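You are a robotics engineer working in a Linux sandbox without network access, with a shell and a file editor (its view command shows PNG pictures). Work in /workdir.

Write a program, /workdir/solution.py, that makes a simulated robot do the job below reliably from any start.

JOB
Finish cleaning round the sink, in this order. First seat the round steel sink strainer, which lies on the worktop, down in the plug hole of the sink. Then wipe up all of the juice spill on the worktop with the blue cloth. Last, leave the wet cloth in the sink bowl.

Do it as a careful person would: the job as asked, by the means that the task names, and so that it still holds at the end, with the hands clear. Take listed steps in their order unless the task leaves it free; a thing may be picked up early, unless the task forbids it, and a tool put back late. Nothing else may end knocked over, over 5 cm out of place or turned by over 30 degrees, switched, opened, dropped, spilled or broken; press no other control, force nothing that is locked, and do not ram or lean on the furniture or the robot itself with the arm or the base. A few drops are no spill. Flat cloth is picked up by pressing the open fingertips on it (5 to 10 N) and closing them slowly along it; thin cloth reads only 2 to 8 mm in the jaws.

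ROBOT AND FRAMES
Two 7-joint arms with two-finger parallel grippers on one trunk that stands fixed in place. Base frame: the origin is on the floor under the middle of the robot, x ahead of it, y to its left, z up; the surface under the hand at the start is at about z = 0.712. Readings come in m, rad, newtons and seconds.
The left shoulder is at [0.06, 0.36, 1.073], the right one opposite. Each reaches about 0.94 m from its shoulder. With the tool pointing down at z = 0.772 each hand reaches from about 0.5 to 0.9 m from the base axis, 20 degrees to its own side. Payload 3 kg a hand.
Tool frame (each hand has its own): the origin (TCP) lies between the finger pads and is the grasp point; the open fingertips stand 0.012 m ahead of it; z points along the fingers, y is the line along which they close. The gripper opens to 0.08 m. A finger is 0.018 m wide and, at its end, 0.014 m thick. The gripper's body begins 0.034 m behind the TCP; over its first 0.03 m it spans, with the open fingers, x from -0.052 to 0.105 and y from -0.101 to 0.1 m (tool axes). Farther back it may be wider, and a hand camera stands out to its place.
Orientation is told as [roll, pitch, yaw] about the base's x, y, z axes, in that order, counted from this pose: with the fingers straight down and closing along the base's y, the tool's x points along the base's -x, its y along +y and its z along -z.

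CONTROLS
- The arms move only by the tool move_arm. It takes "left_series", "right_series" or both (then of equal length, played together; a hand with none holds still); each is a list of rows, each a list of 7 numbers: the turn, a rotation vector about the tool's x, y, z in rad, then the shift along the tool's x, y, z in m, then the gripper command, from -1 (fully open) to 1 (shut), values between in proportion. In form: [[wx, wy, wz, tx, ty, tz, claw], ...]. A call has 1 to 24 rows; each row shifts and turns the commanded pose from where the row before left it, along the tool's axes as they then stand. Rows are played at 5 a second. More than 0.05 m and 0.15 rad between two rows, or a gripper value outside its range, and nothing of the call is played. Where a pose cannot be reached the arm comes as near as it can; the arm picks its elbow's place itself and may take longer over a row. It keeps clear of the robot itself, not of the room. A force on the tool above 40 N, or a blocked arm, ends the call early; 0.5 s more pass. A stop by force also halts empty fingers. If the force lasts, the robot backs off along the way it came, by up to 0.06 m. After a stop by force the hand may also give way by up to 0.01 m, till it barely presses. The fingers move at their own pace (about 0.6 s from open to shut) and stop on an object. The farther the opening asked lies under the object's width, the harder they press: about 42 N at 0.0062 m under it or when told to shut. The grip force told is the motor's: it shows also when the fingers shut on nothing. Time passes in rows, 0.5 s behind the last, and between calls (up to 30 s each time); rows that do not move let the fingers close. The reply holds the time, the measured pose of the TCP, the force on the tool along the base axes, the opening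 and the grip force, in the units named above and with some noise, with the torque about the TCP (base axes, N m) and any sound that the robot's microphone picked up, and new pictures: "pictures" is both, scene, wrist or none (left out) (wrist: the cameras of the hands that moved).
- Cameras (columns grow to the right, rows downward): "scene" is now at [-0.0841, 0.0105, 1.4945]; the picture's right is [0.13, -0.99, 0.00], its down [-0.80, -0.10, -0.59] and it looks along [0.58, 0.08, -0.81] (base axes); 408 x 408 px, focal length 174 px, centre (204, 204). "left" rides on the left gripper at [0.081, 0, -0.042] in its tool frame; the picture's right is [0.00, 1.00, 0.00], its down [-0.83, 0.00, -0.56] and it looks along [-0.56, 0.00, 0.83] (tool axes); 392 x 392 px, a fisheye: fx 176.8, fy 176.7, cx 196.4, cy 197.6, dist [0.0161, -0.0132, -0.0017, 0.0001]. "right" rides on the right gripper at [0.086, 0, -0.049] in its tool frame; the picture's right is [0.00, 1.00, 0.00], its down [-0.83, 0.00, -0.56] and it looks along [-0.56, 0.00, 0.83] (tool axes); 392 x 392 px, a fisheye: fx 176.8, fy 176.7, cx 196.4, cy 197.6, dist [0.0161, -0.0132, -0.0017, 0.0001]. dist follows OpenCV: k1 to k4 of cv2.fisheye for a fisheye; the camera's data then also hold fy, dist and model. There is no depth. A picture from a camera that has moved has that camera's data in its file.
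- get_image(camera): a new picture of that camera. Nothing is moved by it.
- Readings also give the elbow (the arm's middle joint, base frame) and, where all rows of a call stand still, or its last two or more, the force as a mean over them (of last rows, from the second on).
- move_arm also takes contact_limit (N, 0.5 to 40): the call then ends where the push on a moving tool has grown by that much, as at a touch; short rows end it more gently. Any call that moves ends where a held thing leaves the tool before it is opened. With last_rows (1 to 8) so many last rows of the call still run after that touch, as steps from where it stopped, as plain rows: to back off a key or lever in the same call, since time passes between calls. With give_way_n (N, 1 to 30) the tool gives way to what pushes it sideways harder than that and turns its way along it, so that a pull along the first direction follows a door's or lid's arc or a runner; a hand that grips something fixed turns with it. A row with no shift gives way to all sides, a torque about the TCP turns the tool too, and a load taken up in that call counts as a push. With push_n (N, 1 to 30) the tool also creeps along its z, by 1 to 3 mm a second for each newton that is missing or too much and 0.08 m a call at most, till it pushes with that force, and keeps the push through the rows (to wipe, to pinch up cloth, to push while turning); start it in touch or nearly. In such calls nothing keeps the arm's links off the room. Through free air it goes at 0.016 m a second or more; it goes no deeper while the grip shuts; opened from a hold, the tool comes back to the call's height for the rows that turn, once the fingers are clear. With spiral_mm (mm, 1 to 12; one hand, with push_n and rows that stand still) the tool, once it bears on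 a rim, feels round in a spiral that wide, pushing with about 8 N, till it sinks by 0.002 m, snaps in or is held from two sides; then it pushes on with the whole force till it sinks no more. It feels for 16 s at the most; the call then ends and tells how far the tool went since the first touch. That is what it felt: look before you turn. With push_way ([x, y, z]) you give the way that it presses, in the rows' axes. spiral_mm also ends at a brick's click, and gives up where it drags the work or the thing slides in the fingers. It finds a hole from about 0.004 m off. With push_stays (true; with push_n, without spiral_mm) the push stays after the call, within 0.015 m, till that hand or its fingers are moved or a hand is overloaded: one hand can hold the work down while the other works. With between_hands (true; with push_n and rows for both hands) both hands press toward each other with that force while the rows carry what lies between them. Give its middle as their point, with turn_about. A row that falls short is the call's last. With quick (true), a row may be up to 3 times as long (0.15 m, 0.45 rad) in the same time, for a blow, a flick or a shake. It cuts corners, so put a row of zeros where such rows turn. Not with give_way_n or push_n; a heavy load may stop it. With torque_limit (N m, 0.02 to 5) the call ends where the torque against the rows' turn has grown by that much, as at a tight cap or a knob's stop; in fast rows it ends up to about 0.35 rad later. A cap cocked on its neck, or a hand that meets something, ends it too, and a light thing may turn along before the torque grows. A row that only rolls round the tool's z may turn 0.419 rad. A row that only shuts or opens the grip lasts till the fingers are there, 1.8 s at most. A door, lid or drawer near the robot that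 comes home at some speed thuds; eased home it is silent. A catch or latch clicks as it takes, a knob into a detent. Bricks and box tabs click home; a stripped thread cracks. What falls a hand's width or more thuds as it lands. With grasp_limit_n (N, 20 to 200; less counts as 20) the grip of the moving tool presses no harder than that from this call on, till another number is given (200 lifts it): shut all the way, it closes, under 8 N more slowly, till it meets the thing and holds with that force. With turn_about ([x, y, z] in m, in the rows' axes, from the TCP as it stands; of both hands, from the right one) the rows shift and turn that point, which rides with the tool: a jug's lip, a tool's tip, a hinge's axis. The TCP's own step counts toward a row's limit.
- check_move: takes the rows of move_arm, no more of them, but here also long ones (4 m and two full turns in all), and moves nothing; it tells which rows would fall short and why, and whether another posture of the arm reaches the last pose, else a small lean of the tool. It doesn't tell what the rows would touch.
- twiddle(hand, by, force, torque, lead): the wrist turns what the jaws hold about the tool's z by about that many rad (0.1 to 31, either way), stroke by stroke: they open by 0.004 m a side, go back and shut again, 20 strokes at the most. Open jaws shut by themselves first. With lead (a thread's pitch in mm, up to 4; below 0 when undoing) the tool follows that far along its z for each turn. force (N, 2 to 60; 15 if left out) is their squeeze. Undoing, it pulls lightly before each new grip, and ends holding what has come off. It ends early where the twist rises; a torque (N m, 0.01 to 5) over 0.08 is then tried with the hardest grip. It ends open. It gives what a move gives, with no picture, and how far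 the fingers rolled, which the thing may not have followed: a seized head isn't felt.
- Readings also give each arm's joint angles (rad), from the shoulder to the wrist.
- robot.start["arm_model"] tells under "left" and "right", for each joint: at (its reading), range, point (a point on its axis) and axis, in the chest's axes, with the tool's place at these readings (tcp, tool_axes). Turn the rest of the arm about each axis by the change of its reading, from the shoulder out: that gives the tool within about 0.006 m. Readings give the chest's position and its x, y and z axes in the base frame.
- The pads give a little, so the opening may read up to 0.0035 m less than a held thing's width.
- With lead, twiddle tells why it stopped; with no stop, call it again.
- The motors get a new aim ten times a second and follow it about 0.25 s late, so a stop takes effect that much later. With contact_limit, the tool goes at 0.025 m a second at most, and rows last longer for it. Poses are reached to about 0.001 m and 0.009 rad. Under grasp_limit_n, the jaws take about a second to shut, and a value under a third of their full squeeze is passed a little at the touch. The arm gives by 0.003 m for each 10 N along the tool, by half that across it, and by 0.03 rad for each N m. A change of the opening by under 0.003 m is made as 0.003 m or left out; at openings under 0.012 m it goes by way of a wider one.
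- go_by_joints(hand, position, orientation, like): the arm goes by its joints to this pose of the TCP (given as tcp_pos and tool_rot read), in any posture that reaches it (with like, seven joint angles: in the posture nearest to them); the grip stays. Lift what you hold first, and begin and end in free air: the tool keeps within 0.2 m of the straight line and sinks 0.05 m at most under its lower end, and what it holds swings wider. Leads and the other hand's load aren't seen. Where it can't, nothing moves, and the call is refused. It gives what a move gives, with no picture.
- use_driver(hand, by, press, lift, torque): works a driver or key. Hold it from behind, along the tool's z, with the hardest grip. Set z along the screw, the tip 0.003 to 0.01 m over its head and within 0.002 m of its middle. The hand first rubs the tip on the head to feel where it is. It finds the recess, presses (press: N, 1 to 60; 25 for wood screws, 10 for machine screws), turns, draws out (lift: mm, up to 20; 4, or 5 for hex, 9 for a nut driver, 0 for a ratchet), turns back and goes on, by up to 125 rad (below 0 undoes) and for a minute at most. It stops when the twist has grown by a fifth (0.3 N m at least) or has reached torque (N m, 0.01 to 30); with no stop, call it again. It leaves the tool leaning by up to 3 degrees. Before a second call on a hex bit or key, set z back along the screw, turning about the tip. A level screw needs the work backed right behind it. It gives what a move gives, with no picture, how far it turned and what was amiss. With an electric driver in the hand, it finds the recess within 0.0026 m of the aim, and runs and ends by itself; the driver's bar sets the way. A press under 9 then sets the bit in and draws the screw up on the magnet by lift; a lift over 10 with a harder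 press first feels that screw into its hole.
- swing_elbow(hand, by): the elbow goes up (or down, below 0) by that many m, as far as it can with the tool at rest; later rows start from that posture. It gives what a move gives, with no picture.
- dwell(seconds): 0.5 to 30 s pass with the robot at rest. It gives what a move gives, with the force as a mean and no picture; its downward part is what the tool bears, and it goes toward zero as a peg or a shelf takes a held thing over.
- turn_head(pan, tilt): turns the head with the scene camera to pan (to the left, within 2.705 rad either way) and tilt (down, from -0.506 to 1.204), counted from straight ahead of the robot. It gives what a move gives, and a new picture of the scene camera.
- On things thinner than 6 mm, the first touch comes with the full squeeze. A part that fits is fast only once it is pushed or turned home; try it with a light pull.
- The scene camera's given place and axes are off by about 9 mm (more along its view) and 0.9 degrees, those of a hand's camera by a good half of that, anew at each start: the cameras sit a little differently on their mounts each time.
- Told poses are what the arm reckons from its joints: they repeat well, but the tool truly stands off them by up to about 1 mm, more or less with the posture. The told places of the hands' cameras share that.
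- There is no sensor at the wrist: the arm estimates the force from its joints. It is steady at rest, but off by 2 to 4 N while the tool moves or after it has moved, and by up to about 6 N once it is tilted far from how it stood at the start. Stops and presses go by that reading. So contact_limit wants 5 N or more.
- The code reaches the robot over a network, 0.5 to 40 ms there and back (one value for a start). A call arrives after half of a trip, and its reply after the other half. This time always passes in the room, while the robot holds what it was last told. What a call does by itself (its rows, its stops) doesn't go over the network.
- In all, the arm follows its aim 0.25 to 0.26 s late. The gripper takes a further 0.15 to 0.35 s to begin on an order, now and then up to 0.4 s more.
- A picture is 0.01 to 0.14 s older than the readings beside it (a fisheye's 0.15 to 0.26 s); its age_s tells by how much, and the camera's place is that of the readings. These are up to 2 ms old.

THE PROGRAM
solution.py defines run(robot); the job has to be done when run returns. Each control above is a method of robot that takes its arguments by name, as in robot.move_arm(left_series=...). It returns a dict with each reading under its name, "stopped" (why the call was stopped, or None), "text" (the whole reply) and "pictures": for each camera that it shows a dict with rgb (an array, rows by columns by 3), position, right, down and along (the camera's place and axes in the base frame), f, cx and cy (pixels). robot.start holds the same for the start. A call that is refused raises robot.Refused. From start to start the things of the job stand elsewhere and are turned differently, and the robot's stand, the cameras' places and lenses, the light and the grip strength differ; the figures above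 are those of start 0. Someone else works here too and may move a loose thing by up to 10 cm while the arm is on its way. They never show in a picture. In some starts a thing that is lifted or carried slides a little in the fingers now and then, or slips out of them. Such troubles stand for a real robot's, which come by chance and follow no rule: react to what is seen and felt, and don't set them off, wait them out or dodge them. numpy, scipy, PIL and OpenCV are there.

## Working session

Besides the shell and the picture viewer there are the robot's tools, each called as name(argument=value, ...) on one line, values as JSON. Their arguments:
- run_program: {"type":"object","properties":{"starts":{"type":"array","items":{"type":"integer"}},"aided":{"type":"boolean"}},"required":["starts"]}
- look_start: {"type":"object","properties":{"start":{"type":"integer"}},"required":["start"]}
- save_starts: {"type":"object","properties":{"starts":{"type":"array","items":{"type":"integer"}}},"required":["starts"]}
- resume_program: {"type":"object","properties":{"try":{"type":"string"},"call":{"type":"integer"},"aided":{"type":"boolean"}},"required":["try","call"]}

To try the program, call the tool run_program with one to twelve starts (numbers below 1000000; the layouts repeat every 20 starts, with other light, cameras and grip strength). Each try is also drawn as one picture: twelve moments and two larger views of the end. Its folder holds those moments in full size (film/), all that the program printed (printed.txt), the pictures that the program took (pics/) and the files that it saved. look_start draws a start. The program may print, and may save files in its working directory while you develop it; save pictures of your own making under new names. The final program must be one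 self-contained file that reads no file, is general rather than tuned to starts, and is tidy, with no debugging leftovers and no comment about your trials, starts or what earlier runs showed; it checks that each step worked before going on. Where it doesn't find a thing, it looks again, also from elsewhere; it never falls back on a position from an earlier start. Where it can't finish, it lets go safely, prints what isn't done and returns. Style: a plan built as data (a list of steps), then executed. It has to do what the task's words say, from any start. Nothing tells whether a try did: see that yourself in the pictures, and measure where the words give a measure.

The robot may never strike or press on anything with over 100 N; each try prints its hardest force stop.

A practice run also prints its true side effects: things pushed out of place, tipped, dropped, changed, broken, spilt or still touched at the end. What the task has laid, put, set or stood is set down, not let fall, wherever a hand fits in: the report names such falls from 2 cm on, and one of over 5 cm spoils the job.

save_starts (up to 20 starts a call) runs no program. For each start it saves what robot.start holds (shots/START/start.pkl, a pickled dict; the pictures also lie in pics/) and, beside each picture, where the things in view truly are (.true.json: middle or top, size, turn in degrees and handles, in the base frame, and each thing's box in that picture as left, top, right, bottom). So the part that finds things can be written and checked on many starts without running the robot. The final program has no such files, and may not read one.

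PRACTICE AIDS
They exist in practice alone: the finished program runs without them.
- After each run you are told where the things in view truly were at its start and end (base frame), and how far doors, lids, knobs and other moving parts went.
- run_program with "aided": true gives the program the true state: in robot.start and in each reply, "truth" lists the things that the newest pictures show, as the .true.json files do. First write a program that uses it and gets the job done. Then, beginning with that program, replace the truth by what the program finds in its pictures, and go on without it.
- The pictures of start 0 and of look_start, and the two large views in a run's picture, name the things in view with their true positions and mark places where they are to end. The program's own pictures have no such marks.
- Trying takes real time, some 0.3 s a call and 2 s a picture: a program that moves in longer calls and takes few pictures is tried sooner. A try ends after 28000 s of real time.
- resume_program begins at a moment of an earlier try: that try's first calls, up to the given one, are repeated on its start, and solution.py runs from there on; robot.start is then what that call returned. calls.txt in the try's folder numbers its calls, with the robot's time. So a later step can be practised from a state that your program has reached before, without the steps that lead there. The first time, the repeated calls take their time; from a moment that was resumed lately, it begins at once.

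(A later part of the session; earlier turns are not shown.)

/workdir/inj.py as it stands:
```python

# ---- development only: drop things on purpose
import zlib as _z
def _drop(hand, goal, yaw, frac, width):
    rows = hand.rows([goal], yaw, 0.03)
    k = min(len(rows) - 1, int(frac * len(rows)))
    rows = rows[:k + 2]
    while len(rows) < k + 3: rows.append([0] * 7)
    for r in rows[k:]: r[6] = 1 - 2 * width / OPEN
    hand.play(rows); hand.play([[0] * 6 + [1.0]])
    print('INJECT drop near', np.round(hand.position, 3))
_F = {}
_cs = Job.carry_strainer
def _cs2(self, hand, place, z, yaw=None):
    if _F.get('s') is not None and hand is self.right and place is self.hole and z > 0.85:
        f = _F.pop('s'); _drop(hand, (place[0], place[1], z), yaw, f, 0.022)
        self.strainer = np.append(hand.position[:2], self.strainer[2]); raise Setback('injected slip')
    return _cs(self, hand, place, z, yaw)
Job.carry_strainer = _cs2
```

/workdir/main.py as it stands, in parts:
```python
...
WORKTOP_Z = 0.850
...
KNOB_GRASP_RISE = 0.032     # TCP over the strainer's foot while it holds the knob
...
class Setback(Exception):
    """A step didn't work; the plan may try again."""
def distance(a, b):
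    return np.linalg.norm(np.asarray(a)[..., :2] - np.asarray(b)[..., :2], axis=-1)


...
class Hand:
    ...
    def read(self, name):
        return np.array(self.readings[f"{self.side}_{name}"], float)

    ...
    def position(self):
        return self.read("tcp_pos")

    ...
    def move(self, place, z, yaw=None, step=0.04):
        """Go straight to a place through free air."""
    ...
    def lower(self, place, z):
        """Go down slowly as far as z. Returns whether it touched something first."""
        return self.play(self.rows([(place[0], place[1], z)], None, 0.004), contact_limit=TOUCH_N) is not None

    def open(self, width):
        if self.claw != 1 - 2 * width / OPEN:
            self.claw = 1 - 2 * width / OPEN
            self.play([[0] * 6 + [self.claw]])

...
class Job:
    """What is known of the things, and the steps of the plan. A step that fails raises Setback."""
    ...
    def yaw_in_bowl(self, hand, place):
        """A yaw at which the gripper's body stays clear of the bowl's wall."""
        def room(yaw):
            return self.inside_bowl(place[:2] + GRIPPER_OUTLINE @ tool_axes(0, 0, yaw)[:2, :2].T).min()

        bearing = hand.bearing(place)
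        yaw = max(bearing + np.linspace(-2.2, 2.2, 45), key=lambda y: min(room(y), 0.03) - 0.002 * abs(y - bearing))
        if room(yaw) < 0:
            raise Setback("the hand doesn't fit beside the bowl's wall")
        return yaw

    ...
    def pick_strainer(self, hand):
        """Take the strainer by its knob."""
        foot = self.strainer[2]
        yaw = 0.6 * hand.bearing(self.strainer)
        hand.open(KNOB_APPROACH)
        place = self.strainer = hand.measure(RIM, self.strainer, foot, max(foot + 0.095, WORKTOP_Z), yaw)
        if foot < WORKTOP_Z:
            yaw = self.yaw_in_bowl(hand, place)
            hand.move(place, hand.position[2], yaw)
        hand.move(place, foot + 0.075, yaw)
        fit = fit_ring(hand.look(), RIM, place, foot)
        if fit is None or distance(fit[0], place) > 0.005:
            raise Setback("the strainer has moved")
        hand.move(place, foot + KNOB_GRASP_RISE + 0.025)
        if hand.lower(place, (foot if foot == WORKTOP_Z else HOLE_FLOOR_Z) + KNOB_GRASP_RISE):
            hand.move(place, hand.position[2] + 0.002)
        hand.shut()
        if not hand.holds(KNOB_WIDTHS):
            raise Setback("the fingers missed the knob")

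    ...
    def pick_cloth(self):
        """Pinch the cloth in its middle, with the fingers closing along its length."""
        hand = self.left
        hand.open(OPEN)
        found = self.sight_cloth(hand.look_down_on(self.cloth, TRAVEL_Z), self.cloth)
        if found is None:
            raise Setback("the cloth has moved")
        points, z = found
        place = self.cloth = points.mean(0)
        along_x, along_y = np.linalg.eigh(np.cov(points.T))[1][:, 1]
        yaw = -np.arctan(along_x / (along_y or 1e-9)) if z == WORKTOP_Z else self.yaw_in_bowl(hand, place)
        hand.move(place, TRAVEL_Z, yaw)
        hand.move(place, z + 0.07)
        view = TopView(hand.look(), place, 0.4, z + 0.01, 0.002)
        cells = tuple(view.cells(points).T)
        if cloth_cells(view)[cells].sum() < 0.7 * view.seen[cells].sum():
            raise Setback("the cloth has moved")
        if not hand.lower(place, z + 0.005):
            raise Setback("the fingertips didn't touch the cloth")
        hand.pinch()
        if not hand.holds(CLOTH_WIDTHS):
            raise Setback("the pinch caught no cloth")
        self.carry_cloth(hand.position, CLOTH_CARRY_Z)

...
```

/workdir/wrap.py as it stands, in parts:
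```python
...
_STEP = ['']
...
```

run_program(starts=[46,50,66,70,86,90,106,110])

```text
start 46: the program ran to its end; ended at 79 s after 56 calls; force stops 0; side effects: none; picture: runs/010_start46/film.png
truly, at the start (base frame, m): sink strainer middle [0.378, 0.178, 0.865], turned 116.0 degrees; plug hole top [0.608, -0.25, 0.682], turned -90.0 degrees; blue cloth middle [0.344, -0.103, 0.856], its own corners [[0.295, 0.01, 0.851], [0.297, -0.008, 0.86], [0.311, 0.007, 0.857], [0.309, 0.002, 0.855]], 27% lying open; sink bowl top [0.625, -0.217, 0.712], turned -90.0 degrees; tap spout middle [0.779, -0.418, 1.123], turned to 0.0 degrees (shut 0.0, open 100.0); tap lever middle [0.77, -0.451, 0.944], turned to -0.0 degrees (shut 0.0, open 24.0); tissue middle [0.892, 0.171, 0.955], its own corners [[0.866, 0.239, 0.929], [0.895, 0.133, 0.927], [0.884, 0.116, 1.025], [0.905, 0.236, 0.972]], 24% lying open; tissue box lid middle [0.892, 0.168, 0.954], turned -91.0 degrees; tissue box middle [0.892, 0.168, 0.903], turned -91.0 degrees
truly, at the end (base frame, m): sink strainer middle [0.612, -0.249, 0.697], turned 35.0 degrees; plug hole top [0.608, -0.25, 0.682], turned -90.0 degrees; blue cloth middle [0.344, -0.103, 0.856], its own corners [[0.295, 0.01, 0.851], [0.297, -0.008, 0.86], [0.311, 0.007, 0.857], [0.309, 0.002, 0.855]], 27% lying open; sink bowl top [0.625, -0.217, 0.712], turned -90.0 degrees; sponge middle [0.655, 0.795, 0.866]; tap spout middle [0.779, -0.418, 1.123], turned to 0.0 degrees (shut 0.0, open 100.0); tap lever middle [0.77, -0.451, 0.944], turned to -0.0 degrees (shut 0.0, open 24.0); sink plug middle [0.61, 0.93, 0.873], turned -90.0 degrees
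truly, parts that move: tap spout turns from 0 (shut) to 100 (open) degrees: 0 at the start, 0 to 0 on the way, 0 at the end; tap lever turns from 0 (shut) to 24 (open) degrees: -0 at the start, -0 to -0 on the way, -0 at the end
frac 0.34
seat the strainer in the plug hole: no round edge shows under the hand
INJECT drop near [ 0.469 -0.068  0.907]
seat the strainer in the plug hole: injected slip
Done: the strainer is seated, the spill is wiped up and the cloth lies in the bowl.

start 50: the program ran to its end; ended at 99 s after 81 calls; force stops 0; side effects: none; picture: runs/010_start50/film.png
truly, at the start (base frame, m): sink strainer middle [0.375, 0.278, 0.865], turned -23.0 degrees; plug hole top [0.658, -0.15, 0.682], turned -90.0 degrees; blue cloth middle [0.394, -0.003, 0.856], its own corners [[0.345, 0.11, 0.851], [0.347, 0.092, 0.86], [0.361, 0.107, 0.857], [0.359, 0.102, 0.855]], 27% lying open; sink bowl top [0.675, -0.117, 0.712], turned -90.0 degrees; tap spout middle [0.829, -0.318, 1.123], turned to 0.0 degrees (shut 0.0, open 100.0); tap lever middle [0.82, -0.351, 0.944], turned to -0.0 degrees (shut 0.0, open 24.0)
truly, at the end (base frame, m): sink strainer middle [0.657, -0.148, 0.697], turned -86.0 degrees; plug hole top [0.658, -0.15, 0.682], turned -90.0 degrees; blue cloth middle [0.394, -0.003, 0.856], its own corners [[0.345, 0.11, 0.851], [0.347, 0.092, 0.86], [0.361, 0.107, 0.857], [0.359, 0.102, 0.855]], 27% lying open; sink bowl top [0.675, -0.117, 0.712], turned -90.0 degrees; sponge middle [0.705, 0.895, 0.866]
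truly, parts that move: tap spout turns from 0 (shut) to 100 (open) degrees: 0 at the start, 0 to 0 on the way, 0 at the end; tap lever turns from 0 (shut) to 24 (open) degrees: -0 at the start, -0 to -0 on the way, -0 at the end
frac 0.68
INJECT drop near [ 0.593 -0.054  0.907]
seat the strainer in the plug hole: injected slip
Done: the strainer is seated, the spill is wiped up and the cloth lies in the bowl.

start 66: the program ran to its end; ended at 61 s after 46 calls; force stops 0; side effects: none; picture: runs/010_start66/film.png
truly, at the start (base frame, m): sink strainer middle [0.378, 0.178, 0.865], turned 116.0 degrees; plug hole top [0.608, -0.25, 0.682], turned -90.0 degrees; blue cloth middle [0.344, -0.103, 0.856], its own corners [[0.295, 0.01, 0.851], [0.297, -0.008, 0.86], [0.311, 0.007, 0.857], [0.309, 0.002, 0.855]], 27% lying open; sink bowl top [0.625, -0.217, 0.712], turned -90.0 degrees; tap spout middle [0.779, -0.418, 1.123], turned to 0.0 degrees (shut 0.0, open 100.0); tissue box lid middle [0.892, 0.168, 0.954], turned -91.0 degrees; tissue middle [0.892, 0.171, 0.955], its own corners [[0.866, 0.239, 0.929], [0.895, 0.133, 0.927], [0.884, 0.116, 1.025], [0.905, 0.236, 0.972]], 24% lying open; tap lever middle [0.77, -0.451, 0.944], turned to -0.0 degrees (shut 0.0, open 24.0); tissue box middle [0.892, 0.168, 0.903], turned -91.0 degrees
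truly, at the end (base frame, m): sink strainer middle [0.606, -0.246, 0.697], turned 76.0 degrees; plug hole top [0.608, -0.25, 0.682], turned -90.0 degrees; blue cloth middle [0.344, -0.103, 0.856], its own corners [[0.295, 0.01, 0.851], [0.297, -0.008, 0.86], [0.311, 0.007, 0.857], [0.309, 0.002, 0.855]], 27% lying open; sink bowl top [0.625, -0.217, 0.712], turned -90.0 degrees; sponge middle [0.655, 0.795, 0.866]; tap spout middle [0.779, -0.418, 1.123], turned to 0.0 degrees (shut 0.0, open 100.0); tap lever middle [0.77, -0.451, 0.944], turned to -0.0 degrees (shut 0.0, open 24.0)
truly, parts that move: tap spout turns from 0 (shut) to 100 (open) degrees: 0 at the start, 0 to 0 on the way, 0 at the end; tap lever turns from 0 (shut) to 24 (open) degrees: -0 at the start, -0 to -0 on the way, -0 at the end
frac 0.81
INJECT drop near [ 0.58  -0.2    0.906]
seat the strainer in the plug hole: injected slip
Done: the strainer is seated, the spill is wiped up and the cloth lies in the bowl.

start 70: the program ran to its end; ended at 216 s after 181 calls; force stops 0; side effects: none; picture: runs/010_start70/film.png
truly, at the start (base frame, m): sink strainer middle [0.375, 0.278, 0.865], turned -23.0 degrees; plug hole top [0.658, -0.15, 0.682], turned -90.0 degrees; blue cloth middle [0.394, -0.003, 0.856], its own corners [[0.345, 0.11, 0.851], [0.347, 0.092, 0.86], [0.361, 0.107, 0.857], [0.359, 0.102, 0.855]], 27% lying open; sink bowl top [0.675, -0.117, 0.712], turned -90.0 degrees; tap spout middle [0.829, -0.318, 1.123], turned to 0.0 degrees (shut 0.0, open 100.0); tap lever middle [0.82, -0.351, 0.944], turned to -0.0 degrees (shut 0.0, open 24.0)
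truly, at the end (base frame, m): sink strainer middle [0.595, 0.006, 0.727], turned -163.0 degrees; plug hole top [0.658, -0.15, 0.682], turned -90.0 degrees; blue cloth middle [0.394, -0.003, 0.856], its own corners [[0.345, 0.11, 0.851], [0.347, 0.092, 0.86], [0.361, 0.107, 0.857], [0.359, 0.102, 0.855]], 27% lying open; sink bowl top [0.675, -0.117, 0.712], turned -90.0 degrees
truly, parts that move: tap spout turns from 0 (shut) to 100 (open) degrees: 0 at the start, 0 to 0 on the way, 0 at the end; tap lever turns from 0 (shut) to 24 (open) degrees: -0 at the start, -0 to -0 on the way, -0 at the end
frac 0.22
seat the strainer in the plug hole: no round edge shows under the hand
INJECT drop near [0.516 0.068 0.907]
seat the strainer in the plug hole: injected slip
seat the strainer in the plug hole: the hand doesn't fit beside the bowl's wall
seat the strainer in the plug hole: the hand doesn't fit beside the bowl's wall
seat the strainer in the plug hole: the hand doesn't fit beside the bowl's wall
seat the strainer in the plug hole: the hand doesn't fit beside the bowl's wall
seat the strainer in the plug hole: the hand doesn't fit beside the bowl's wall
seat the strainer in the plug hole: the hand doesn't fit beside the bowl's wall
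Not done: seat the strainer in the plug hole; take the hands clear

start 86: the program ran to its end; ended at 102 s after 70 calls; force stops 0; side effects: none; picture: runs/010_start86/film.png
truly, at the start (base frame, m): sink strainer middle [0.378, 0.178, 0.865], turned 116.0 degrees; plug hole top [0.608, -0.25, 0.682], turned -90.0 degrees; blue cloth middle [0.344, -0.103, 0.856], its own corners [[0.295, 0.01, 0.851], [0.297, -0.008, 0.86], [0.311, 0.007, 0.857], [0.309, 0.002, 0.855]], 27% lying open; sink bowl top [0.625, -0.217, 0.712], turned -90.0 degrees; tissue middle [0.892, 0.171, 0.955], its own corners [[0.866, 0.239, 0.929], [0.895, 0.133, 0.927], [0.884, 0.116, 1.025], [0.905, 0.236, 0.972]], 24% lying open; tissue box lid middle [0.892, 0.168, 0.954], turned -91.0 degrees; tissue box middle [0.892, 0.168, 0.903], turned -91.0 degrees; tap spout middle [0.779, -0.418, 1.123], turned to 0.0 degrees (shut 0.0, open 100.0); tap lever middle [0.77, -0.451, 0.944], turned to -0.0 degrees (shut 0.0, open 24.0)
truly, at the end (base frame, m): sink strainer middle [0.606, -0.249, 0.697], turned 73.0 degrees; plug hole top [0.608, -0.25, 0.682], turned -90.0 degrees; blue cloth middle [0.344, -0.103, 0.856], its own corners [[0.295, 0.01, 0.851], [0.297, -0.008, 0.86], [0.311, 0.007, 0.857], [0.309, 0.002, 0.855]], 27% lying open; sink bowl top [0.625, -0.217, 0.712], turned -90.0 degrees; sponge middle [0.655, 0.795, 0.866]; tap spout middle [0.779, -0.418, 1.123], turned to 0.0 degrees (shut 0.0, open 100.0); tap lever middle [0.77, -0.451, 0.944], turned to -0.0 degrees (shut 0.0, open 24.0)
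truly, parts that move: tap spout turns from 0 (shut) to 100 (open) degrees: 0 at the start, 0 to 0 on the way, 0 at the end; tap lever turns from 0 (shut) to 24 (open) degrees: -0 at the start, -0 to -0 on the way, -0 at the end
frac 0.22
INJECT drop near [0.444 0.055 0.908]
seat the strainer in the plug hole: injected slip
Done: the strainer is seated, the spill is wiped up and the cloth lies in the bowl.

start 90: the program ran to its end; ended at 174 s after 141 calls; force stops 0; side effects: none; picture: runs/010_start90/film.png
truly, at the start (base frame, m): sink strainer middle [0.375, 0.278, 0.865], turned -23.0 degrees; plug hole top [0.658, -0.15, 0.682], turned -90.0 degrees; blue cloth middle [0.394, -0.003, 0.856], its own corners [[0.345, 0.11, 0.851], [0.347, 0.092, 0.86], [0.361, 0.107, 0.857], [0.359, 0.102, 0.855]], 27% lying open; sink bowl top [0.675, -0.117, 0.712], turned -90.0 degrees; tap spout middle [0.829, -0.318, 1.123], turned to 0.0 degrees (shut 0.0, open 100.0); tap lever middle [0.82, -0.351, 0.944], turned to -0.0 degrees (shut 0.0, open 24.0); tissue box lid middle [0.942, 0.268, 0.954], turned -91.0 degrees; tissue middle [0.942, 0.271, 0.955], its own corners [[0.916, 0.339, 0.929], [0.945, 0.233, 0.927], [0.934, 0.216, 1.025], [0.955, 0.336, 0.972]], 24% lying open; tissue box middle [0.942, 0.268, 0.903], turned -91.0 degrees
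truly, at the end (base frame, m): sink strainer middle [0.656, -0.148, 0.697], turned -73.0 degrees; plug hole top [0.658, -0.15, 0.682], turned -90.0 degrees; blue cloth middle [0.394, -0.003, 0.856], its own corners [[0.345, 0.11, 0.851], [0.347, 0.092, 0.86], [0.361, 0.107, 0.857], [0.359, 0.102, 0.855]], 27% lying open; sink bowl top [0.675, -0.117, 0.712], turned -90.0 degrees
truly, parts that move: tap spout turns from 0 (shut) to 100 (open) degrees: 0 at the start, 0 to 0 on the way, 0 at the end; tap lever turns from 0 (shut) to 24 (open) degrees: -0 at the start, -0 to -0 on the way, -0 at the end
frac 0.8
seat the strainer in the plug hole: the strainer has moved
bring the strainer within the right hand's reach: stopped in row 4 (left hand): the held thing left the tool; the commanded pose is now the measured one
INJECT drop near [ 0.63  -0.102  0.907]
seat the strainer in the plug hole: injected slip
seat the strainer in the plug hole: the strainer has moved
seat the strainer in the plug hole: stopped in row 2 (right hand): the held thing left the tool; the commanded pose is now the measured one
Done: the strainer is seated, the spill is wiped up and the cloth lies in the bowl.

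start 106: the program ran to its end; ended at 98 s after 77 calls; force stops 0; side effects: none; picture: runs/010_start106/film.png
truly, at the start (base frame, m): sink strainer middle [0.378, 0.178, 0.865], turned 116.0 degrees; plug hole top [0.608, -0.25, 0.682], turned -90.0 degrees; blue cloth middle [0.344, -0.103, 0.856], its own corners [[0.295, 0.01, 0.851], [0.297, -0.008, 0.86], [0.311, 0.007, 0.857], [0.309, 0.002, 0.855]], 27% lying open; sink bowl top [0.626, -0.217, 0.712], turned -90.0 degrees; tap spout middle [0.779, -0.418, 1.123], turned to 0.0 degrees (shut 0.0, open 100.0); tap lever middle [0.77, -0.451, 0.944], turned to -0.0 degrees (shut 0.0, open 24.0); tissue box lid middle [0.892, 0.168, 0.954], turned -90.0 degrees; tissue middle [0.892, 0.171, 0.955], its own corners [[0.866, 0.239, 0.929], [0.895, 0.133, 0.927], [0.884, 0.116, 1.025], [0.905, 0.236, 0.972]], 24% lying open; tissue box middle [0.892, 0.168, 0.903], turned -90.0 degrees
truly, at the end (base frame, m): sink strainer middle [0.609, -0.251, 0.697], turned 161.0 degrees; plug hole top [0.608, -0.25, 0.682], turned -90.0 degrees; blue cloth middle [0.344, -0.103, 0.856], its own corners [[0.295, 0.01, 0.851], [0.297, -0.008, 0.86], [0.311, 0.007, 0.857], [0.309, 0.002, 0.855]], 27% lying open; sink bowl top [0.626, -0.217, 0.712], turned -90.0 degrees; sponge middle [0.655, 0.795, 0.866]; tap spout middle [0.779, -0.418, 1.123], turned to 0.0 degrees (shut 0.0, open 100.0); tap lever middle [0.77, -0.451, 0.944], turned to -0.0 degrees (shut 0.0, open 24.0); sink plug middle [0.61, 0.93, 0.873], turned -90.0 degrees
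truly, parts that move: tap spout turns from 0 (shut) to 100 (open) degrees: 0 at the start, 0 to 0 on the way, 0 at the end; tap lever turns from 0 (shut) to 24 (open) degrees: -0 at the start, -0 to -0 on the way, -0 at the end; left sink cupboard door turns from 0 (shut) to 105 (open) degrees: 0 at the start, 0 to 0 on the way, 0 at the end
frac 0.76
INJECT drop near [ 0.568 -0.174  0.907]
seat the strainer in the plug hole: injected slip
Done: the strainer is seated, the spill is wiped up and the cloth lies in the bowl.

start 110: the program ran to its end; ended at 70 s after 52 calls; force stops 0; side effects: none; picture: runs/010_start110/film.png
truly, at the start (base frame, m): sink strainer middle [0.375, 0.278, 0.865], turned -23.0 degrees; plug hole top [0.658, -0.15, 0.682], turned -90.0 degrees; blue cloth middle [0.394, -0.003, 0.856], its own corners [[0.345, 0.11, 0.851], [0.347, 0.092, 0.86], [0.361, 0.107, 0.857], [0.359, 0.102, 0.855]], 27% lying open; sink bowl top [0.675, -0.117, 0.712], turned -90.0 degrees; tap spout middle [0.829, -0.318, 1.123], turned to 0.0 degrees (shut 0.0, open 100.0); tap lever middle [0.82, -0.351, 0.944], turned to -0.0 degrees (shut 0.0, open 24.0); tissue box lid middle [0.942, 0.268, 0.954], turned -91.0 degrees; tissue middle [0.942, 0.271, 0.955], its own corners [[0.916, 0.339, 0.929], [0.945, 0.233, 0.927], [0.934, 0.216, 1.025], [0.955, 0.336, 0.972]], 24% lying open
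truly, at the end (base frame, m): sink strainer middle [0.66, -0.148, 0.697], turned -53.0 degrees; plug hole top [0.658, -0.15, 0.682], turned -90.0 degrees; blue cloth middle [0.394, -0.003, 0.856], its own corners [[0.345, 0.11, 0.851], [0.347, 0.092, 0.86], [0.361, 0.107, 0.857], [0.359, 0.102, 0.855]], 27% lying open; sink bowl top [0.675, -0.117, 0.712], turned -90.0 degrees
truly, parts that move: tap spout turns from 0 (shut) to 100 (open) degrees: 0 at the start, 0 to 0 on the way, 0 at the end; tap lever turns from 0 (shut) to 24 (open) degrees: -0 at the start, -0 to -0 on the way, -0 at the end
frac 0.77
INJECT drop near [ 0.624 -0.102  0.908]
seat the strainer in the plug hole: injected slip
Done: the strainer is seated, the spill is wiped up and the cloth lies in the bowl.
```

```bash
cd /workdir && for s in 46 70 90; do echo "#### $s"; grep -B4 -A0 '!!' runs/010_start$s/log.txt | grep -v "^--" | cut -c1-150 | head -34; done; for s in 46 50 66 86 106 110; do echo "#### $s"; sed -n '/injected slip/,$p' runs/010_start$s/log.txt | grep -E "match_slots.*-> \(0\.[3-9]|0.0160|measure|contact_limit|look" | cut -c1-150 | grep -v "look" ; sed -n '/injected slip/,$p' runs/010_start$s/log.txt | grep -c look; done
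```

```text
#### 46
t 32.9 r 18 [0.3763 0.173  0.9673] yaw -0.08 F [-0.6  0.6 -0.1] open 0.028  
t 33.6 r 1 [0.3748 0.1735 0.9457] yaw -0.08 F [0.1 1.5 0.7] open 0.028  
   look 5 [-0.0002 -0.005  -0.0072]
   fit_ring ([0.3738 0.1731 0.85  ] 0.8500) -> None
!! Setback('no round edge shows under the hand')
t 63.8 r 1 [0.3477 0.0911 0.8825] yaw 0.61 F [-0.3  0.8  0.7] open 0.0136  
t 64.5 r 1 [0.348  0.0908 0.9072] yaw 0.61 F [ 0.3  0.8 -1.7] open 0.0136  
t 66.6 r 8 [ 0.4691 -0.0691  0.9072] yaw 0.32 F [-0.7  1.1  0.2] open 0.0216  
t 67.7 r 1 [ 0.4689 -0.0684  0.907 ] yaw 0.32 F [-0.5  1.7 -0.4] open 0.0  
!! Setback('injected slip')
#### 70
t 40.3 r 21 [0.3791 0.2719 0.9709] yaw -0.04 F [ 2.4 -0.2 -0.7] open 0.0279  
t 41.0 r 1 [0.378  0.2733 0.9455] yaw -0.04 F [ 0.2  0.3 -1.5] open 0.0279  
   look 7 [-0.0058  0.0004  0.0023]
   fit_ring ([0.3772 0.2722 0.85  ] 0.8500) -> None
!! Setback('no round edge shows under the hand')
t 96.7 r 1 [0.4379 0.1909 0.8816] yaw 0.58 F [ 1.9 -0.5  0.5] open 0.0139  
t 97.4 r 1 [0.4384 0.1903 0.9074] yaw 0.58 F [ 1.8  0.4 -3.3] open 0.0139  
t 99.2 r 6 [0.5157 0.0676 0.9072] yaw 0.37 F [ 0.8  1.1 -0.4] open 0.0219  
t 100.3 r 1 [0.5158 0.0676 0.9072] yaw 0.37 F [ 0.8  1.  -0.4] open 0.0  
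!! Setback('injected slip')
t 112.7 r 11 [0.5951 0.0051 0.8498] yaw 1.07 F [ 1.3  0.7 -1.2] open 0.0281  
   look 18 [-0.0045  0.0015  0.0039]
   fit_ring ([0.5949 0.0055 0.736 ] 0.7120) -> ([0.5933 0.0051 0.736 ] 0.0387)
   measure ([0.5898 0.0036 0.712 ] 0.7120 0.8500 0.3609) -> [0.5945 0.0039 0.712 ]
!! Setback("the hand doesn't fit beside the bowl's wall")
t 131.9 r 11 [0.5934 0.0042 0.85  ] yaw 1.07 F [ 1.9  0.6 -0.6] open 0.0281  
   look 22 [-0.0036 -0.0001  0.0024]
   fit_ring ([0.5936 0.0048 0.736 ] 0.7120) -> ([0.5948 0.004  0.736 ] 0.0391)
   measure ([0.5925 0.0039 0.712 ] 0.7120 0.8500 0.3597) -> [0.5944 0.0058 0.712 ]
!! Setback("the hand doesn't fit beside the bowl's wall")
t 152.3 r 11 [0.5959 0.0053 0.8497] yaw 1.07 F [ 0.8 -0.5 -0.4] open 0.0281  
   look 26 [-0.005   0.0011  0.0036]
   fit_ring ([0.5953 0.0047 0.736 ] 0.7120) -> ([0.5943 0.0057 0.736 ] 0.0389)
   measure ([0.5944 0.0058 0.712 ] 0.7120 0.8500 0.3601) -> [0.5943 0.0043 0.712 ]
!! Setback("the hand doesn't fit beside the bowl's wall")
t 171.9 r 11 [0.5941 0.0046 0.8503] yaw 1.06 F [ 0.6  0.3 -1.4] open 0.0281  
   look 30 [-0.0036  0.0004  0.0028]
   fit_ring ([0.5942 0.0045 0.736 ] 0.7120) -> ([0.5942 0.0045 0.736 ] 0.0391)
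   measure ([0.5923 0.0043 0.712 ] 0.7120 0.8500 0.3601) -> [0.5943 0.0043 0.712 ]
!! Setback("the hand doesn't fit beside the bowl's wall")
t 191.1 r 11 [0.5944 0.0052 0.8501] yaw 1.06 F [ 0.8  0.5 -2.1] open 0.0281  
   look 34 [-0.0036  0.0001  0.0028]
   fit_ring ([0.5936 0.005  0.736 ] 0.7120) -> ([0.5944 0.0044 0.736 ] 0.0392)
   measure ([0.5923 0.0043 0.712 ] 0.7120 0.8500 0.3601) -> [0.5941 0.0058 0.712 ]
#### 90
   measure ([0.3655 0.2774 0.85  ] 0.8500 0.9450 0.6743) -> [0.3738 0.2792 0.85  ]
t 48.1 r 6 [0.3741 0.2784 0.9248] yaw 0.67 F [-0.6  0.7  1.6] open 0.0278  
   look 9 [ 0.001  -0.001  -0.0018]
   fit_ring ([0.3738 0.2792 0.85  ] 0.8500) -> None
!! Setback('the strainer has moved')
t 73.4 l 7 [0.4458 0.2987 0.8816] yaw -0.10 F [ 0.8  0.9 -0.5] open 0.0284 {'contact_limit': 6} 
t 74.5 l 1 [0.4458 0.2987 0.8817] yaw -0.10 F [ 0.9  1.  -0.5] open 0.0138  
t 75.2 l 1 [0.4456 0.2994 0.8997] yaw -0.10 F [ 1.9  0.4 -3.7] open 0.0138  
t 76.6 l 4 [0.4283 0.191  0.8998] yaw -0.09 F [ 0.8  0.2 -4. ] open 0.0  STOP stopped in row 4 (left hand): the held thing left the tool; the commande
!! Setback('stopped in row 4 (left hand): the held thing left the tool; the commanded pose is now the measured one')
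t 103.2 r 1 [0.4342 0.2455 0.8823] yaw 0.61 F [-1.  -0.1  2.6] open 0.0138  
t 104.0 r 1 [0.4348 0.2454 0.9064] yaw 0.61 F [-0.4  2.4  0.5] open 0.0138  
t 108.0 r 15 [ 0.6301 -0.1016  0.9067] yaw 0.07 F [0.  2.  1.3] open 0.0218  
t 109.1 r 1 [ 0.6301 -0.1016  0.9067] yaw 0.07 F [0.  2.  1.3] open 0.0  
!! Setback('injected slip')
t 131.3 r 5 [ 0.6297 -0.1049  0.8495] yaw 0.42 F [-0.3  2.   1.1] open 0.028  
t 132.2 r 2 [ 0.6297 -0.105   0.7872] yaw 0.42 F [-0.7  1.   0.7] open 0.028  
   look 22 [ 0.0032 -0.0041 -0.0091]
   fit_ring ([ 0.63   -0.1049  0.712 ] 0.7120) -> ([ 0.623  -0.1085  0.736 ] 0.0307)
!! Setback('the strainer has moved')
t 159.1 r 14 [ 0.6296 -0.1048  0.7322] yaw 0.42 F [1.9 0.9 4.4] open 0.0278 {'contact_limit': 6} STOP stopped in row 12 (right hand): the force on the
t 159.8 r 1 [ 0.6294 -0.1048  0.7328] yaw 0.42 F [0.7 1.1 3.3] open 0.028  
t 160.9 r 1 [ 0.6298 -0.1046  0.7333] yaw 0.42 F [-0.6  1.8  1.3] open 0.0136  
t 162.1 r 2 [ 0.6297 -0.1044  0.7692] yaw 0.42 F [-0.7  1.6  0.4] open 0.0  STOP stopped in row 2 (right hand): the held thing left the tool; the comm
!! Setback('stopped in row 2 (right hand): the held thing left the tool; the commanded pose is now the measured one')
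#### 46
   match_slots ([ 0.6078 -0.2509  0.682 ] 0.6820 0.0160) -> (0.7443 [ 0.6118 -0.2529  0.682 ])
1
#### 50
   match_slots ([ 0.6567 -0.1481  0.682 ] 0.6820 0.0160) -> (0.1782 [ 0.6547 -0.1481  0.682 ])
   match_slots ([ 0.6393 -0.0524] 0.7120) -> (0.6214 [ 0.6373 -0.0524  0.712 ])
   measure ([ 0.6373 -0.0524  0.712 ] 0.7120 0.8500 0.2937) -> [ 0.6403 -0.0508  0.712 ]
t 80.7 r 14 [ 0.6406 -0.0516  0.735 ] yaw 1.29 F [ 1.1 -0.7  1. ] open 0.0277 {'contact_limit': 6} STOP stopped in row 11 (right hand): the force on t
t 88.5 r 11 [ 0.657  -0.148   0.7099] yaw 1.29 F [-0.7 -0.7  1.5] open 0.0138 {'contact_limit': 6} STOP stopped in row 11 (right hand): the force on t
   match_slots ([ 0.6567 -0.1481  0.682 ] 0.6820 0.0160) -> (0.6518 [ 0.6567 -0.1481  0.682 ])
6
#### 66
   match_slots ([ 0.608 -0.251  0.682] 0.6820 0.0160) -> (0.7634 [ 0.606 -0.245  0.682])
1
#### 86
   match_slots ([0.4344 0.0726] 0.8500) -> (0.5297 [0.4324 0.0726 0.85  ])
   measure ([0.4324 0.0726 0.85  ] 0.8500 0.9450 0.5160) -> [0.4338 0.0714 0.85  ]
t 83.7 r 7 [0.4343 0.0717 0.8828] yaw 0.52 F [ 0.5 -0.7  0.8] open 0.0281 {'contact_limit': 6} 
t 93.3 r 11 [ 0.6072 -0.2485  0.7148] yaw -0.00 F [-0.7 -0.1  0.5] open 0.0133 {'contact_limit': 6} STOP stopped in row 11 (right hand): the force on 
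   match_slots ([ 0.6074 -0.2491  0.682 ] 0.6820 0.0160) -> (0.7472 [ 0.6054 -0.2471  0.682 ])
5
#### 106
   match_slots ([ 0.6086 -0.2499  0.682 ] 0.6820 0.0160) -> (0.1112 [ 0.6106 -0.2459  0.682 ])
   match_slots ([ 0.5405 -0.1718] 0.7120) -> (0.6953 [ 0.5405 -0.1738  0.712 ])
   measure ([ 0.5405 -0.1738  0.712 ] 0.7120 0.8500 0.2218) -> [ 0.5415 -0.1712  0.712 ]
t 79.7 r 14 [ 0.5423 -0.1702  0.7335] yaw 1.57 F [-1.5 -0.4  4.7] open 0.0279 {'contact_limit': 6} STOP stopped in row 12 (right hand): the force on t
t 87.5 r 11 [ 0.609  -0.2506  0.708 ] yaw 1.57 F [0.8 2.5 2.2] open 0.0135 {'contact_limit': 6} STOP stopped in row 11 (right hand): the force on the 
   match_slots ([ 0.6086 -0.2499  0.682 ] 0.6820 0.0160) -> (0.7372 [ 0.6106 -0.2499  0.682 ])
6
#### 110
   match_slots ([ 0.6582 -0.1517  0.682 ] 0.6820 0.0160) -> (0.7377 [ 0.6602 -0.1517  0.682 ])
1
```

```bash
cd /workdir && python3 - <<'E'
s=open('main.py').read()
def rep(a,b,n=1):
    global s
    assert s.count(a)==n,(s.count(a),a)
    s=s.replace(a,b)
rep('''            yaw = self.yaw_in_bowl(hand, place)
            hand.move(place, hand.position[2], yaw)
        hand.move(place, foot + 0.075, yaw)
''','''            yaw = self.yaw_in_bowl(hand, place)
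        hand.move(place, hand.position[2], yaw)
        hand.approach(place, foot + 0.075)
''')
rep('''        hand.move(place, foot + KNOB_GRASP_RISE + 0.025)
''','')
rep('''            hand.move(place, hand.position[2] + 0.002)
''','''            hand.move(place, hand.position[2] + 0.008)
''')
rep('''    def open(self, width):''','''    def approach(self, place, z):
        """Go down slowly to z where there is little room."""
        if self.lower(place, z):
            raise Setback(f"the {self.side} hand met something on its way down")

    def open(self, width):''')
rep('''        if room(yaw) < 0:''','''        if room(yaw) < -0.012:''')
rep('''        """A yaw at which the gripper's body stays clear of the bowl's wall."""''','''        """The yaw that leaves the gripper's body the most room beside the bowl's wall."""''')
rep('''        hand.move(place, z + 0.07)
''','''        hand.move(place, WORKTOP_Z + 0.07)
        if z < WORKTOP_Z:
            hand.approach(place, z + 0.09)
''')
open('main.py','w').write(s)
E
cat > inj_c.py <<'E'
_cc = Job.carry_cloth
def _cc2(self, place, z, yaw=None):
    step, f = _F.get('c', (None, 0))
    far = distance(place, self.left.position) > 0.1
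    if step and step in _STEP[0] and (far or 'pick' in step):
        _F.pop('c'); _drop(self.left, (place[0], place[1], z), yaw, f, 0.06)
        self.cloth = self.left.position[:2]; raise Setback('injected slip')
    return _cc(self, place, z, yaw)
Job.carry_cloth = _cc2
_run2 = run
def run(robot):
    h = _z.crc32(robot.start['pictures']['scene']['rgb'].tobytes()); r = np.random.RandomState(h)
    _F['c'] = (MODES[r.randint(len(MODES))], r.uniform(0.1, 0.95)); print('mode', _F['c'])
    _run2(robot)
E
echo "MODES=['pick up','wipe up','leave the','leave the']" > modes.py
cat main.py wrap.py inj.py modes.py inj_c.py > solution.py
```

```text
(no output)
```

run_program(starts=[126,130,146,150,166,170,186,190])

```text
start 126: the program ran to its end; ended at 161 s after 95 calls; force stops 0; side effects: none; picture: runs/011_start126/film.png
truly, at the start (base frame, m): sink strainer middle [0.378, 0.178, 0.865], turned 116.0 degrees; plug hole top [0.608, -0.25, 0.682], turned -90.0 degrees; blue cloth middle [0.344, -0.103, 0.856], its own corners [[0.295, 0.01, 0.851], [0.297, -0.008, 0.86], [0.311, 0.007, 0.857], [0.309, 0.002, 0.855]], 27% lying open; sink bowl top [0.625, -0.217, 0.712], turned -90.0 degrees; tap spout middle [0.779, -0.418, 1.123], turned to 0.0 degrees (shut 0.0, open 100.0); tissue middle [0.892, 0.171, 0.955], its own corners [[0.866, 0.239, 0.929], [0.895, 0.133, 0.927], [0.884, 0.116, 1.025], [0.905, 0.236, 0.972]], 24% lying open; tissue box lid middle [0.892, 0.168, 0.954], turned -91.0 degrees; tissue box middle [0.892, 0.168, 0.903], turned -91.0 degrees; tap lever middle [0.77, -0.451, 0.944], turned to -0.0 degrees (shut 0.0, open 24.0)
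truly, at the end (base frame, m): sink strainer middle [0.608, -0.248, 0.697], turned 78.0 degrees; plug hole top [0.608, -0.25, 0.682], turned -90.0 degrees; blue cloth middle [0.551, -0.136, 0.735], its own corners [[0.548, -0.18, 0.712], [0.55, -0.183, 0.71], [0.551, -0.177, 0.736], [0.553, -0.178, 0.728]], 12% lying open; sink bowl top [0.625, -0.217, 0.712], turned -90.0 degrees; tap spout middle [0.779, -0.418, 1.123], turned to 0.0 degrees (shut 0.0, open 100.0); tap lever middle [0.77, -0.451, 0.944], turned to -0.0 degrees (shut 0.0, open 24.0)
truly, parts that move: tap spout turns from 0 (shut) to 100 (open) degrees: 0 at the start, 0 to 0 on the way, 0 at the end; tap lever turns from 0 (shut) to 24 (open) degrees: -0 at the start, -0 to -0 on the way, -0 at the end
mode ('wipe up', 0.35771634528605245)
INJECT drop near [0.37  0.016 0.974]
wipe up the spill: injected slip
Done: the strainer is seated, the spill is wiped up and the cloth lies in the bowl.

start 130: the program ran to its end; ended at 233 s after 141 calls; force stops 0; side effects: none; picture: runs/011_start130/film.png
truly, at the start (base frame, m): sink strainer middle [0.375, 0.278, 0.865], turned -23.0 degrees; plug hole top [0.658, -0.15, 0.682], turned -90.0 degrees; blue cloth middle [0.394, -0.003, 0.856], its own corners [[0.345, 0.11, 0.851], [0.347, 0.092, 0.86], [0.361, 0.107, 0.857], [0.359, 0.102, 0.855]], 27% lying open; sink bowl top [0.675, -0.117, 0.712], turned -90.0 degrees; tap spout middle [0.829, -0.318, 1.123], turned to 0.0 degrees (shut 0.0, open 100.0); tap lever middle [0.82, -0.351, 0.944], turned to -0.0 degrees (shut 0.0, open 24.0)
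truly, at the end (base frame, m): sink strainer middle [0.657, -0.152, 0.697], turned -72.0 degrees; plug hole top [0.658, -0.15, 0.682], turned -90.0 degrees; blue cloth middle [0.618, -0.047, 0.73], its own corners [[0.638, -0.071, 0.71], [0.613, -0.113, 0.709], [0.608, -0.096, 0.713], [0.623, -0.064, 0.716]], 13% lying open; sink bowl top [0.675, -0.117, 0.712], turned -90.0 degrees
truly, parts that move: tap spout turns from 0 (shut) to 100 (open) degrees: 0 at the start, 0 to 0 on the way, 0 at the end; tap lever turns from 0 (shut) to 24 (open) degrees: -0 at the start, -0 to -0 on the way, -0 at the end
mode ('leave the', 0.3433160010592511)
seat the strainer in the plug hole: the strainer has moved
INJECT drop near [0.611 0.224 1.011]
leave the cloth in the bowl: injected slip
Done: the strainer is seated, the spill is wiped up and the cloth lies in the bowl.

start 146: the program ran to its end; ended at 190 s after 111 calls; force stops 0; side effects: none; picture: runs/011_start146/film.png
truly, at the start (base frame, m): sink strainer middle [0.378, 0.178, 0.865], turned 116.0 degrees; plug hole top [0.608, -0.25, 0.682], turned -90.0 degrees; blue cloth middle [0.344, -0.103, 0.856], its own corners [[0.295, 0.01, 0.851], [0.297, -0.008, 0.86], [0.311, 0.007, 0.857], [0.309, 0.002, 0.855]], 27% lying open; sink bowl top [0.626, -0.217, 0.712], turned -90.0 degrees; tap spout middle [0.779, -0.418, 1.123], turned to 0.0 degrees (shut 0.0, open 100.0); tap lever middle [0.77, -0.451, 0.944], turned to -0.0 degrees (shut 0.0, open 24.0); tissue middle [0.892, 0.171, 0.955], its own corners [[0.866, 0.239, 0.929], [0.895, 0.133, 0.927], [0.884, 0.116, 1.025], [0.905, 0.236, 0.972]], 24% lying open; tissue box lid middle [0.892, 0.168, 0.954], turned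 -90.0 degrees; tissue box middle [0.892, 0.168, 0.903], turned -90.0 degrees
truly, at the end (base frame, m): sink strainer middle [0.607, -0.249, 0.697], turned 76.0 degrees; plug hole top [0.608, -0.25, 0.682], turned -90.0 degrees; blue cloth middle [0.542, -0.142, 0.733], its own corners [[0.544, -0.192, 0.71], [0.479, -0.204, 0.714], [0.527, -0.159, 0.716], [0.545, -0.183, 0.714]], 18% lying open; sink bowl top [0.626, -0.217, 0.712], turned -90.0 degrees; sponge middle [0.655, 0.795, 0.866]; tap spout middle [0.779, -0.418, 1.123], turned to 0.0 degrees (shut 0.0, open 100.0); tap lever middle [0.77, -0.451, 0.944], turned to -0.0 degrees (shut 0.0, open 24.0)
truly, parts that move: tap spout turns from 0 (shut) to 100 (open) degrees: 0 at the start, 0 to 0 on the way, 0 at the end; tap lever turns from 0 (shut) to 24 (open) degrees: -0 at the start, -0 to -0 on the way, -0 at the end
mode ('pick up', 0.5798646874943263)
seat the strainer in the plug hole: the strainer has moved
INJECT drop near [ 0.344 -0.1    0.972]
pick up the cloth: injected slip
Done: the strainer is seated, the spill is wiped up and the cloth lies in the bowl.

start 150: the program ran to its end; ended at 169 s after 101 calls; force stops 0; side effects: none; picture: runs/011_start150/film.png
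truly, at the start (base frame, m): sink strainer middle [0.375, 0.278, 0.865], turned -23.0 degrees; plug hole top [0.658, -0.15, 0.682], turned -90.0 degrees; blue cloth middle [0.394, -0.003, 0.856], its own corners [[0.345, 0.11, 0.851], [0.347, 0.092, 0.86], [0.361, 0.107, 0.857], [0.359, 0.102, 0.855]], 27% lying open; sink bowl top [0.675, -0.117, 0.712], turned -90.0 degrees; tap spout middle [0.829, -0.318, 1.123], turned to 0.0 degrees (shut 0.0, open 100.0); tap lever middle [0.82, -0.351, 0.944], turned to -0.0 degrees (shut 0.0, open 24.0); tissue middle [0.942, 0.271, 0.955], its own corners [[0.916, 0.339, 0.929], [0.945, 0.233, 0.927], [0.934, 0.216, 1.025], [0.955, 0.336, 0.972]], 24% lying open; tissue box lid middle [0.942, 0.268, 0.954], turned -91.0 degrees; tissue box middle [0.942, 0.268, 0.903], turned -91.0 degrees
truly, at the end (base frame, m): sink strainer middle [0.657, -0.151, 0.697], turned -62.0 degrees; plug hole top [0.658, -0.15, 0.682], turned -90.0 degrees; blue cloth middle [0.628, -0.047, 0.732], its own corners [[0.586, -0.071, 0.718], [0.579, -0.084, 0.726], [0.591, -0.07, 0.71], [0.617, -0.08, 0.717]], 13% lying open; sink bowl top [0.675, -0.117, 0.712], turned -90.0 degrees
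truly, parts that move: tap spout turns from 0 (shut) to 100 (open) degrees: 0 at the start, 0 to 0 on the way, 0 at the end; tap lever turns from 0 (shut) to 24 (open) degrees: -0 at the start, -0 to -0 on the way, -0 at the end
mode ('leave the', 0.6268082112106267)
INJECT drop near [0.613 0.076 0.991]
leave the cloth in the bowl: injected slip
Done: the strainer is seated, the spill is wiped up and the cloth lies in the bowl.

start 166: the program ran to its end; ended at 173 s after 97 calls; force stops 0; side effects: none; picture: runs/011_start166/film.png
truly, at the start (base frame, m): sink strainer middle [0.378, 0.178, 0.865], turned 116.0 degrees; plug hole top [0.608, -0.25, 0.682], turned -90.0 degrees; blue cloth middle [0.344, -0.103, 0.856], its own corners [[0.295, 0.01, 0.851], [0.297, -0.008, 0.86], [0.311, 0.007, 0.857], [0.309, 0.002, 0.855]], 27% lying open; sink bowl top [0.625, -0.217, 0.712], turned -90.0 degrees; tissue box lid middle [0.892, 0.168, 0.954], turned -91.0 degrees; tissue middle [0.892, 0.171, 0.955], its own corners [[0.866, 0.239, 0.929], [0.895, 0.133, 0.927], [0.884, 0.116, 1.025], [0.905, 0.236, 0.972]], 24% lying open; tissue box middle [0.892, 0.168, 0.903], turned -91.0 degrees; tap spout middle [0.779, -0.418, 1.123], turned to 0.0 degrees (shut 0.0, open 100.0); tap lever middle [0.77, -0.451, 0.944], turned to -0.0 degrees (shut 0.0, open 24.0)
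truly, at the end (base frame, m): sink strainer middle [0.607, -0.25, 0.697], turned 80.0 degrees; plug hole top [0.608, -0.25, 0.682], turned -90.0 degrees; blue cloth middle [0.566, -0.137, 0.735], its own corners [[0.536, -0.188, 0.713], [0.502, -0.173, 0.712], [0.53, -0.166, 0.71], [0.548, -0.183, 0.716]], 14% lying open; sink bowl top [0.625, -0.217, 0.712], turned -90.0 degrees; sponge middle [0.655, 0.795, 0.866]; tap spout middle [0.779, -0.418, 1.123], turned to 0.0 degrees (shut 0.0, open 100.0); tap lever middle [0.77, -0.451, 0.944], turned to -0.0 degrees (shut 0.0, open 24.0); sink plug middle [0.61, 0.93, 0.873], turned -90.0 degrees
truly, parts that move: tap spout turns from 0 (shut) to 100 (open) degrees: 0 at the start, 0 to 0 on the way, 0 at the end; tap lever turns from 0 (shut) to 24 (open) degrees: -0 at the start, -0 to -0 on the way, -0 at the end; left sink cupboard door turns from 0 (shut) to 105 (open) degrees: 0 at the start, 0 to 0 on the way, 0 at the end
mode ('leave the', 0.8934749340889204)
INJECT drop near [ 0.568 -0.14   0.976]
leave the cloth in the bowl: injected slip
Done: the strainer is seated, the spill is wiped up and the cloth lies in the bowl.

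start 170: the program ran to its end; ended at 157 s after 95 calls; force stops 0; side effects: none; picture: runs/011_start170/film.png
truly, at the start (base frame, m): sink strainer middle [0.375, 0.278, 0.865], turned -23.0 degrees; plug hole top [0.658, -0.15, 0.682], turned -90.0 degrees; blue cloth middle [0.394, -0.003, 0.856], its own corners [[0.345, 0.11, 0.851], [0.347, 0.092, 0.86], [0.361, 0.107, 0.857], [0.359, 0.102, 0.855]], 27% lying open; sink bowl top [0.675, -0.117, 0.712], turned -90.0 degrees; tap spout middle [0.829, -0.318, 1.123], turned to 0.0 degrees (shut 0.0, open 100.0); tap lever middle [0.82, -0.351, 0.944], turned to -0.0 degrees (shut 0.0, open 24.0)
truly, at the end (base frame, m): sink strainer middle [0.657, -0.151, 0.697], turned -61.0 degrees; plug hole top [0.658, -0.15, 0.682], turned -90.0 degrees; blue cloth middle [0.608, -0.052, 0.735], its own corners [[0.622, -0.101, 0.722], [0.609, -0.101, 0.709], [0.606, -0.088, 0.736], [0.616, -0.094, 0.731]], 11% lying open; sink bowl top [0.675, -0.117, 0.712], turned -90.0 degrees
truly, parts that move: tap spout turns from 0 (shut) to 100 (open) degrees: 0 at the start, 0 to 0 on the way, 0 at the end; tap lever turns from 0 (shut) to 24 (open) degrees: -0 at the start, -0 to -0 on the way, -0 at the end
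mode ('wipe up', 0.5628554348198493)
INJECT drop near [0.446 0.161 0.975]
wipe up the spill: injected slip
Done: the strainer is seated, the spill is wiped up and the cloth lies in the bowl.

start 186: the program ran to its end; ended at 160 s after 95 calls; force stops 0; side effects: none; picture: runs/011_start186/film.png
truly, at the start (base frame, m): sink strainer middle [0.378, 0.178, 0.865], turned 116.0 degrees; plug hole top [0.608, -0.25, 0.682], turned -90.0 degrees; blue cloth middle [0.344, -0.103, 0.856], its own corners [[0.295, 0.01, 0.851], [0.297, -0.008, 0.86], [0.311, 0.007, 0.857], [0.309, 0.002, 0.855]], 27% lying open; sink bowl top [0.625, -0.217, 0.712], turned -90.0 degrees; tap spout middle [0.779, -0.418, 1.123], turned to 0.0 degrees (shut 0.0, open 100.0); tap lever middle [0.77, -0.451, 0.944], turned to -0.0 degrees (shut 0.0, open 24.0)
truly, at the end (base frame, m): sink strainer middle [0.607, -0.251, 0.697], turned 76.0 degrees; plug hole top [0.608, -0.25, 0.682], turned -90.0 degrees; blue cloth middle [0.564, -0.134, 0.73], its own corners [[0.558, -0.183, 0.73], [0.55, -0.173, 0.711], [0.557, -0.157, 0.728], [0.561, -0.172, 0.732]], 16% lying open; sink bowl top [0.625, -0.217, 0.712], turned -90.0 degrees; sponge middle [0.655, 0.795, 0.866]; tap spout middle [0.779, -0.418, 1.123], turned to 0.0 degrees (shut 0.0, open 100.0); tap lever middle [0.77, -0.451, 0.944], turned to -0.0 degrees (shut 0.0, open 24.0); sink plug middle [0.61, 0.93, 0.873], turned -90.0 degrees
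truly, parts that move: tap spout turns from 0 (shut) to 100 (open) degrees: 0 at the start, 0 to 0 on the way, 0 at the end; tap lever turns from 0 (shut) to 24 (open) degrees: -0 at the start, -0 to -0 on the way, -0 at the end
mode ('leave the', 0.1018139680496499)
INJECT drop near [0.552 0.236 1.027]
leave the cloth in the bowl: injected slip
Done: the strainer is seated, the spill is wiped up and the cloth lies in the bowl.

start 190: the program ran to its end; ended at 168 s after 97 calls; force stops 0; side effects: none; picture: runs/011_start190/film.png
truly, at the start (base frame, m): sink strainer middle [0.375, 0.278, 0.865], turned -23.0 degrees; plug hole top [0.658, -0.15, 0.682], turned -90.0 degrees; blue cloth middle [0.394, -0.003, 0.856], its own corners [[0.345, 0.11, 0.851], [0.347, 0.092, 0.86], [0.361, 0.107, 0.857], [0.359, 0.102, 0.855]], 27% lying open; sink bowl top [0.676, -0.117, 0.712], turned -90.0 degrees; tap spout middle [0.829, -0.318, 1.123], turned to 0.0 degrees (shut 0.0, open 100.0); tissue middle [0.942, 0.271, 0.955], its own corners [[0.916, 0.339, 0.929], [0.945, 0.233, 0.927], [0.934, 0.216, 1.025], [0.955, 0.336, 0.972]], 24% lying open; tissue box lid middle [0.942, 0.268, 0.954], turned -90.0 degrees; tap lever middle [0.82, -0.351, 0.944], turned to -0.0 degrees (shut 0.0, open 24.0); tissue box middle [0.942, 0.268, 0.903], turned -90.0 degrees
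truly, at the end (base frame, m): sink strainer middle [0.659, -0.151, 0.697], turned -61.0 degrees; plug hole top [0.658, -0.15, 0.682], turned -90.0 degrees; blue cloth middle [0.638, -0.038, 0.733], its own corners [[0.592, -0.084, 0.712], [0.585, -0.077, 0.747], [0.572, -0.066, 0.733], [0.58, -0.072, 0.731]], 14% lying open; sink bowl top [0.676, -0.117, 0.712], turned -90.0 degrees; sponge middle [0.705, 0.895, 0.866]
truly, parts that move: tap spout turns from 0 (shut) to 100 (open) degrees: 0 at the start, 0 to 0 on the way, 0 at the end; tap lever turns from 0 (shut) to 24 (open) degrees: -0 at the start, -0 to -0 on the way, -0 at the end; left sink cupboard door turns from 0 (shut) to 105 (open) degrees: 0 at the start, 0 to 0 on the way, 0 at the end
mode ('leave the', 0.8748917085851459)
INJECT drop near [ 0.618 -0.012  0.981]
leave the cloth in the bowl: injected slip
Done: the strainer is seated, the spill is wiped up and the cloth lies in the bowl.
```

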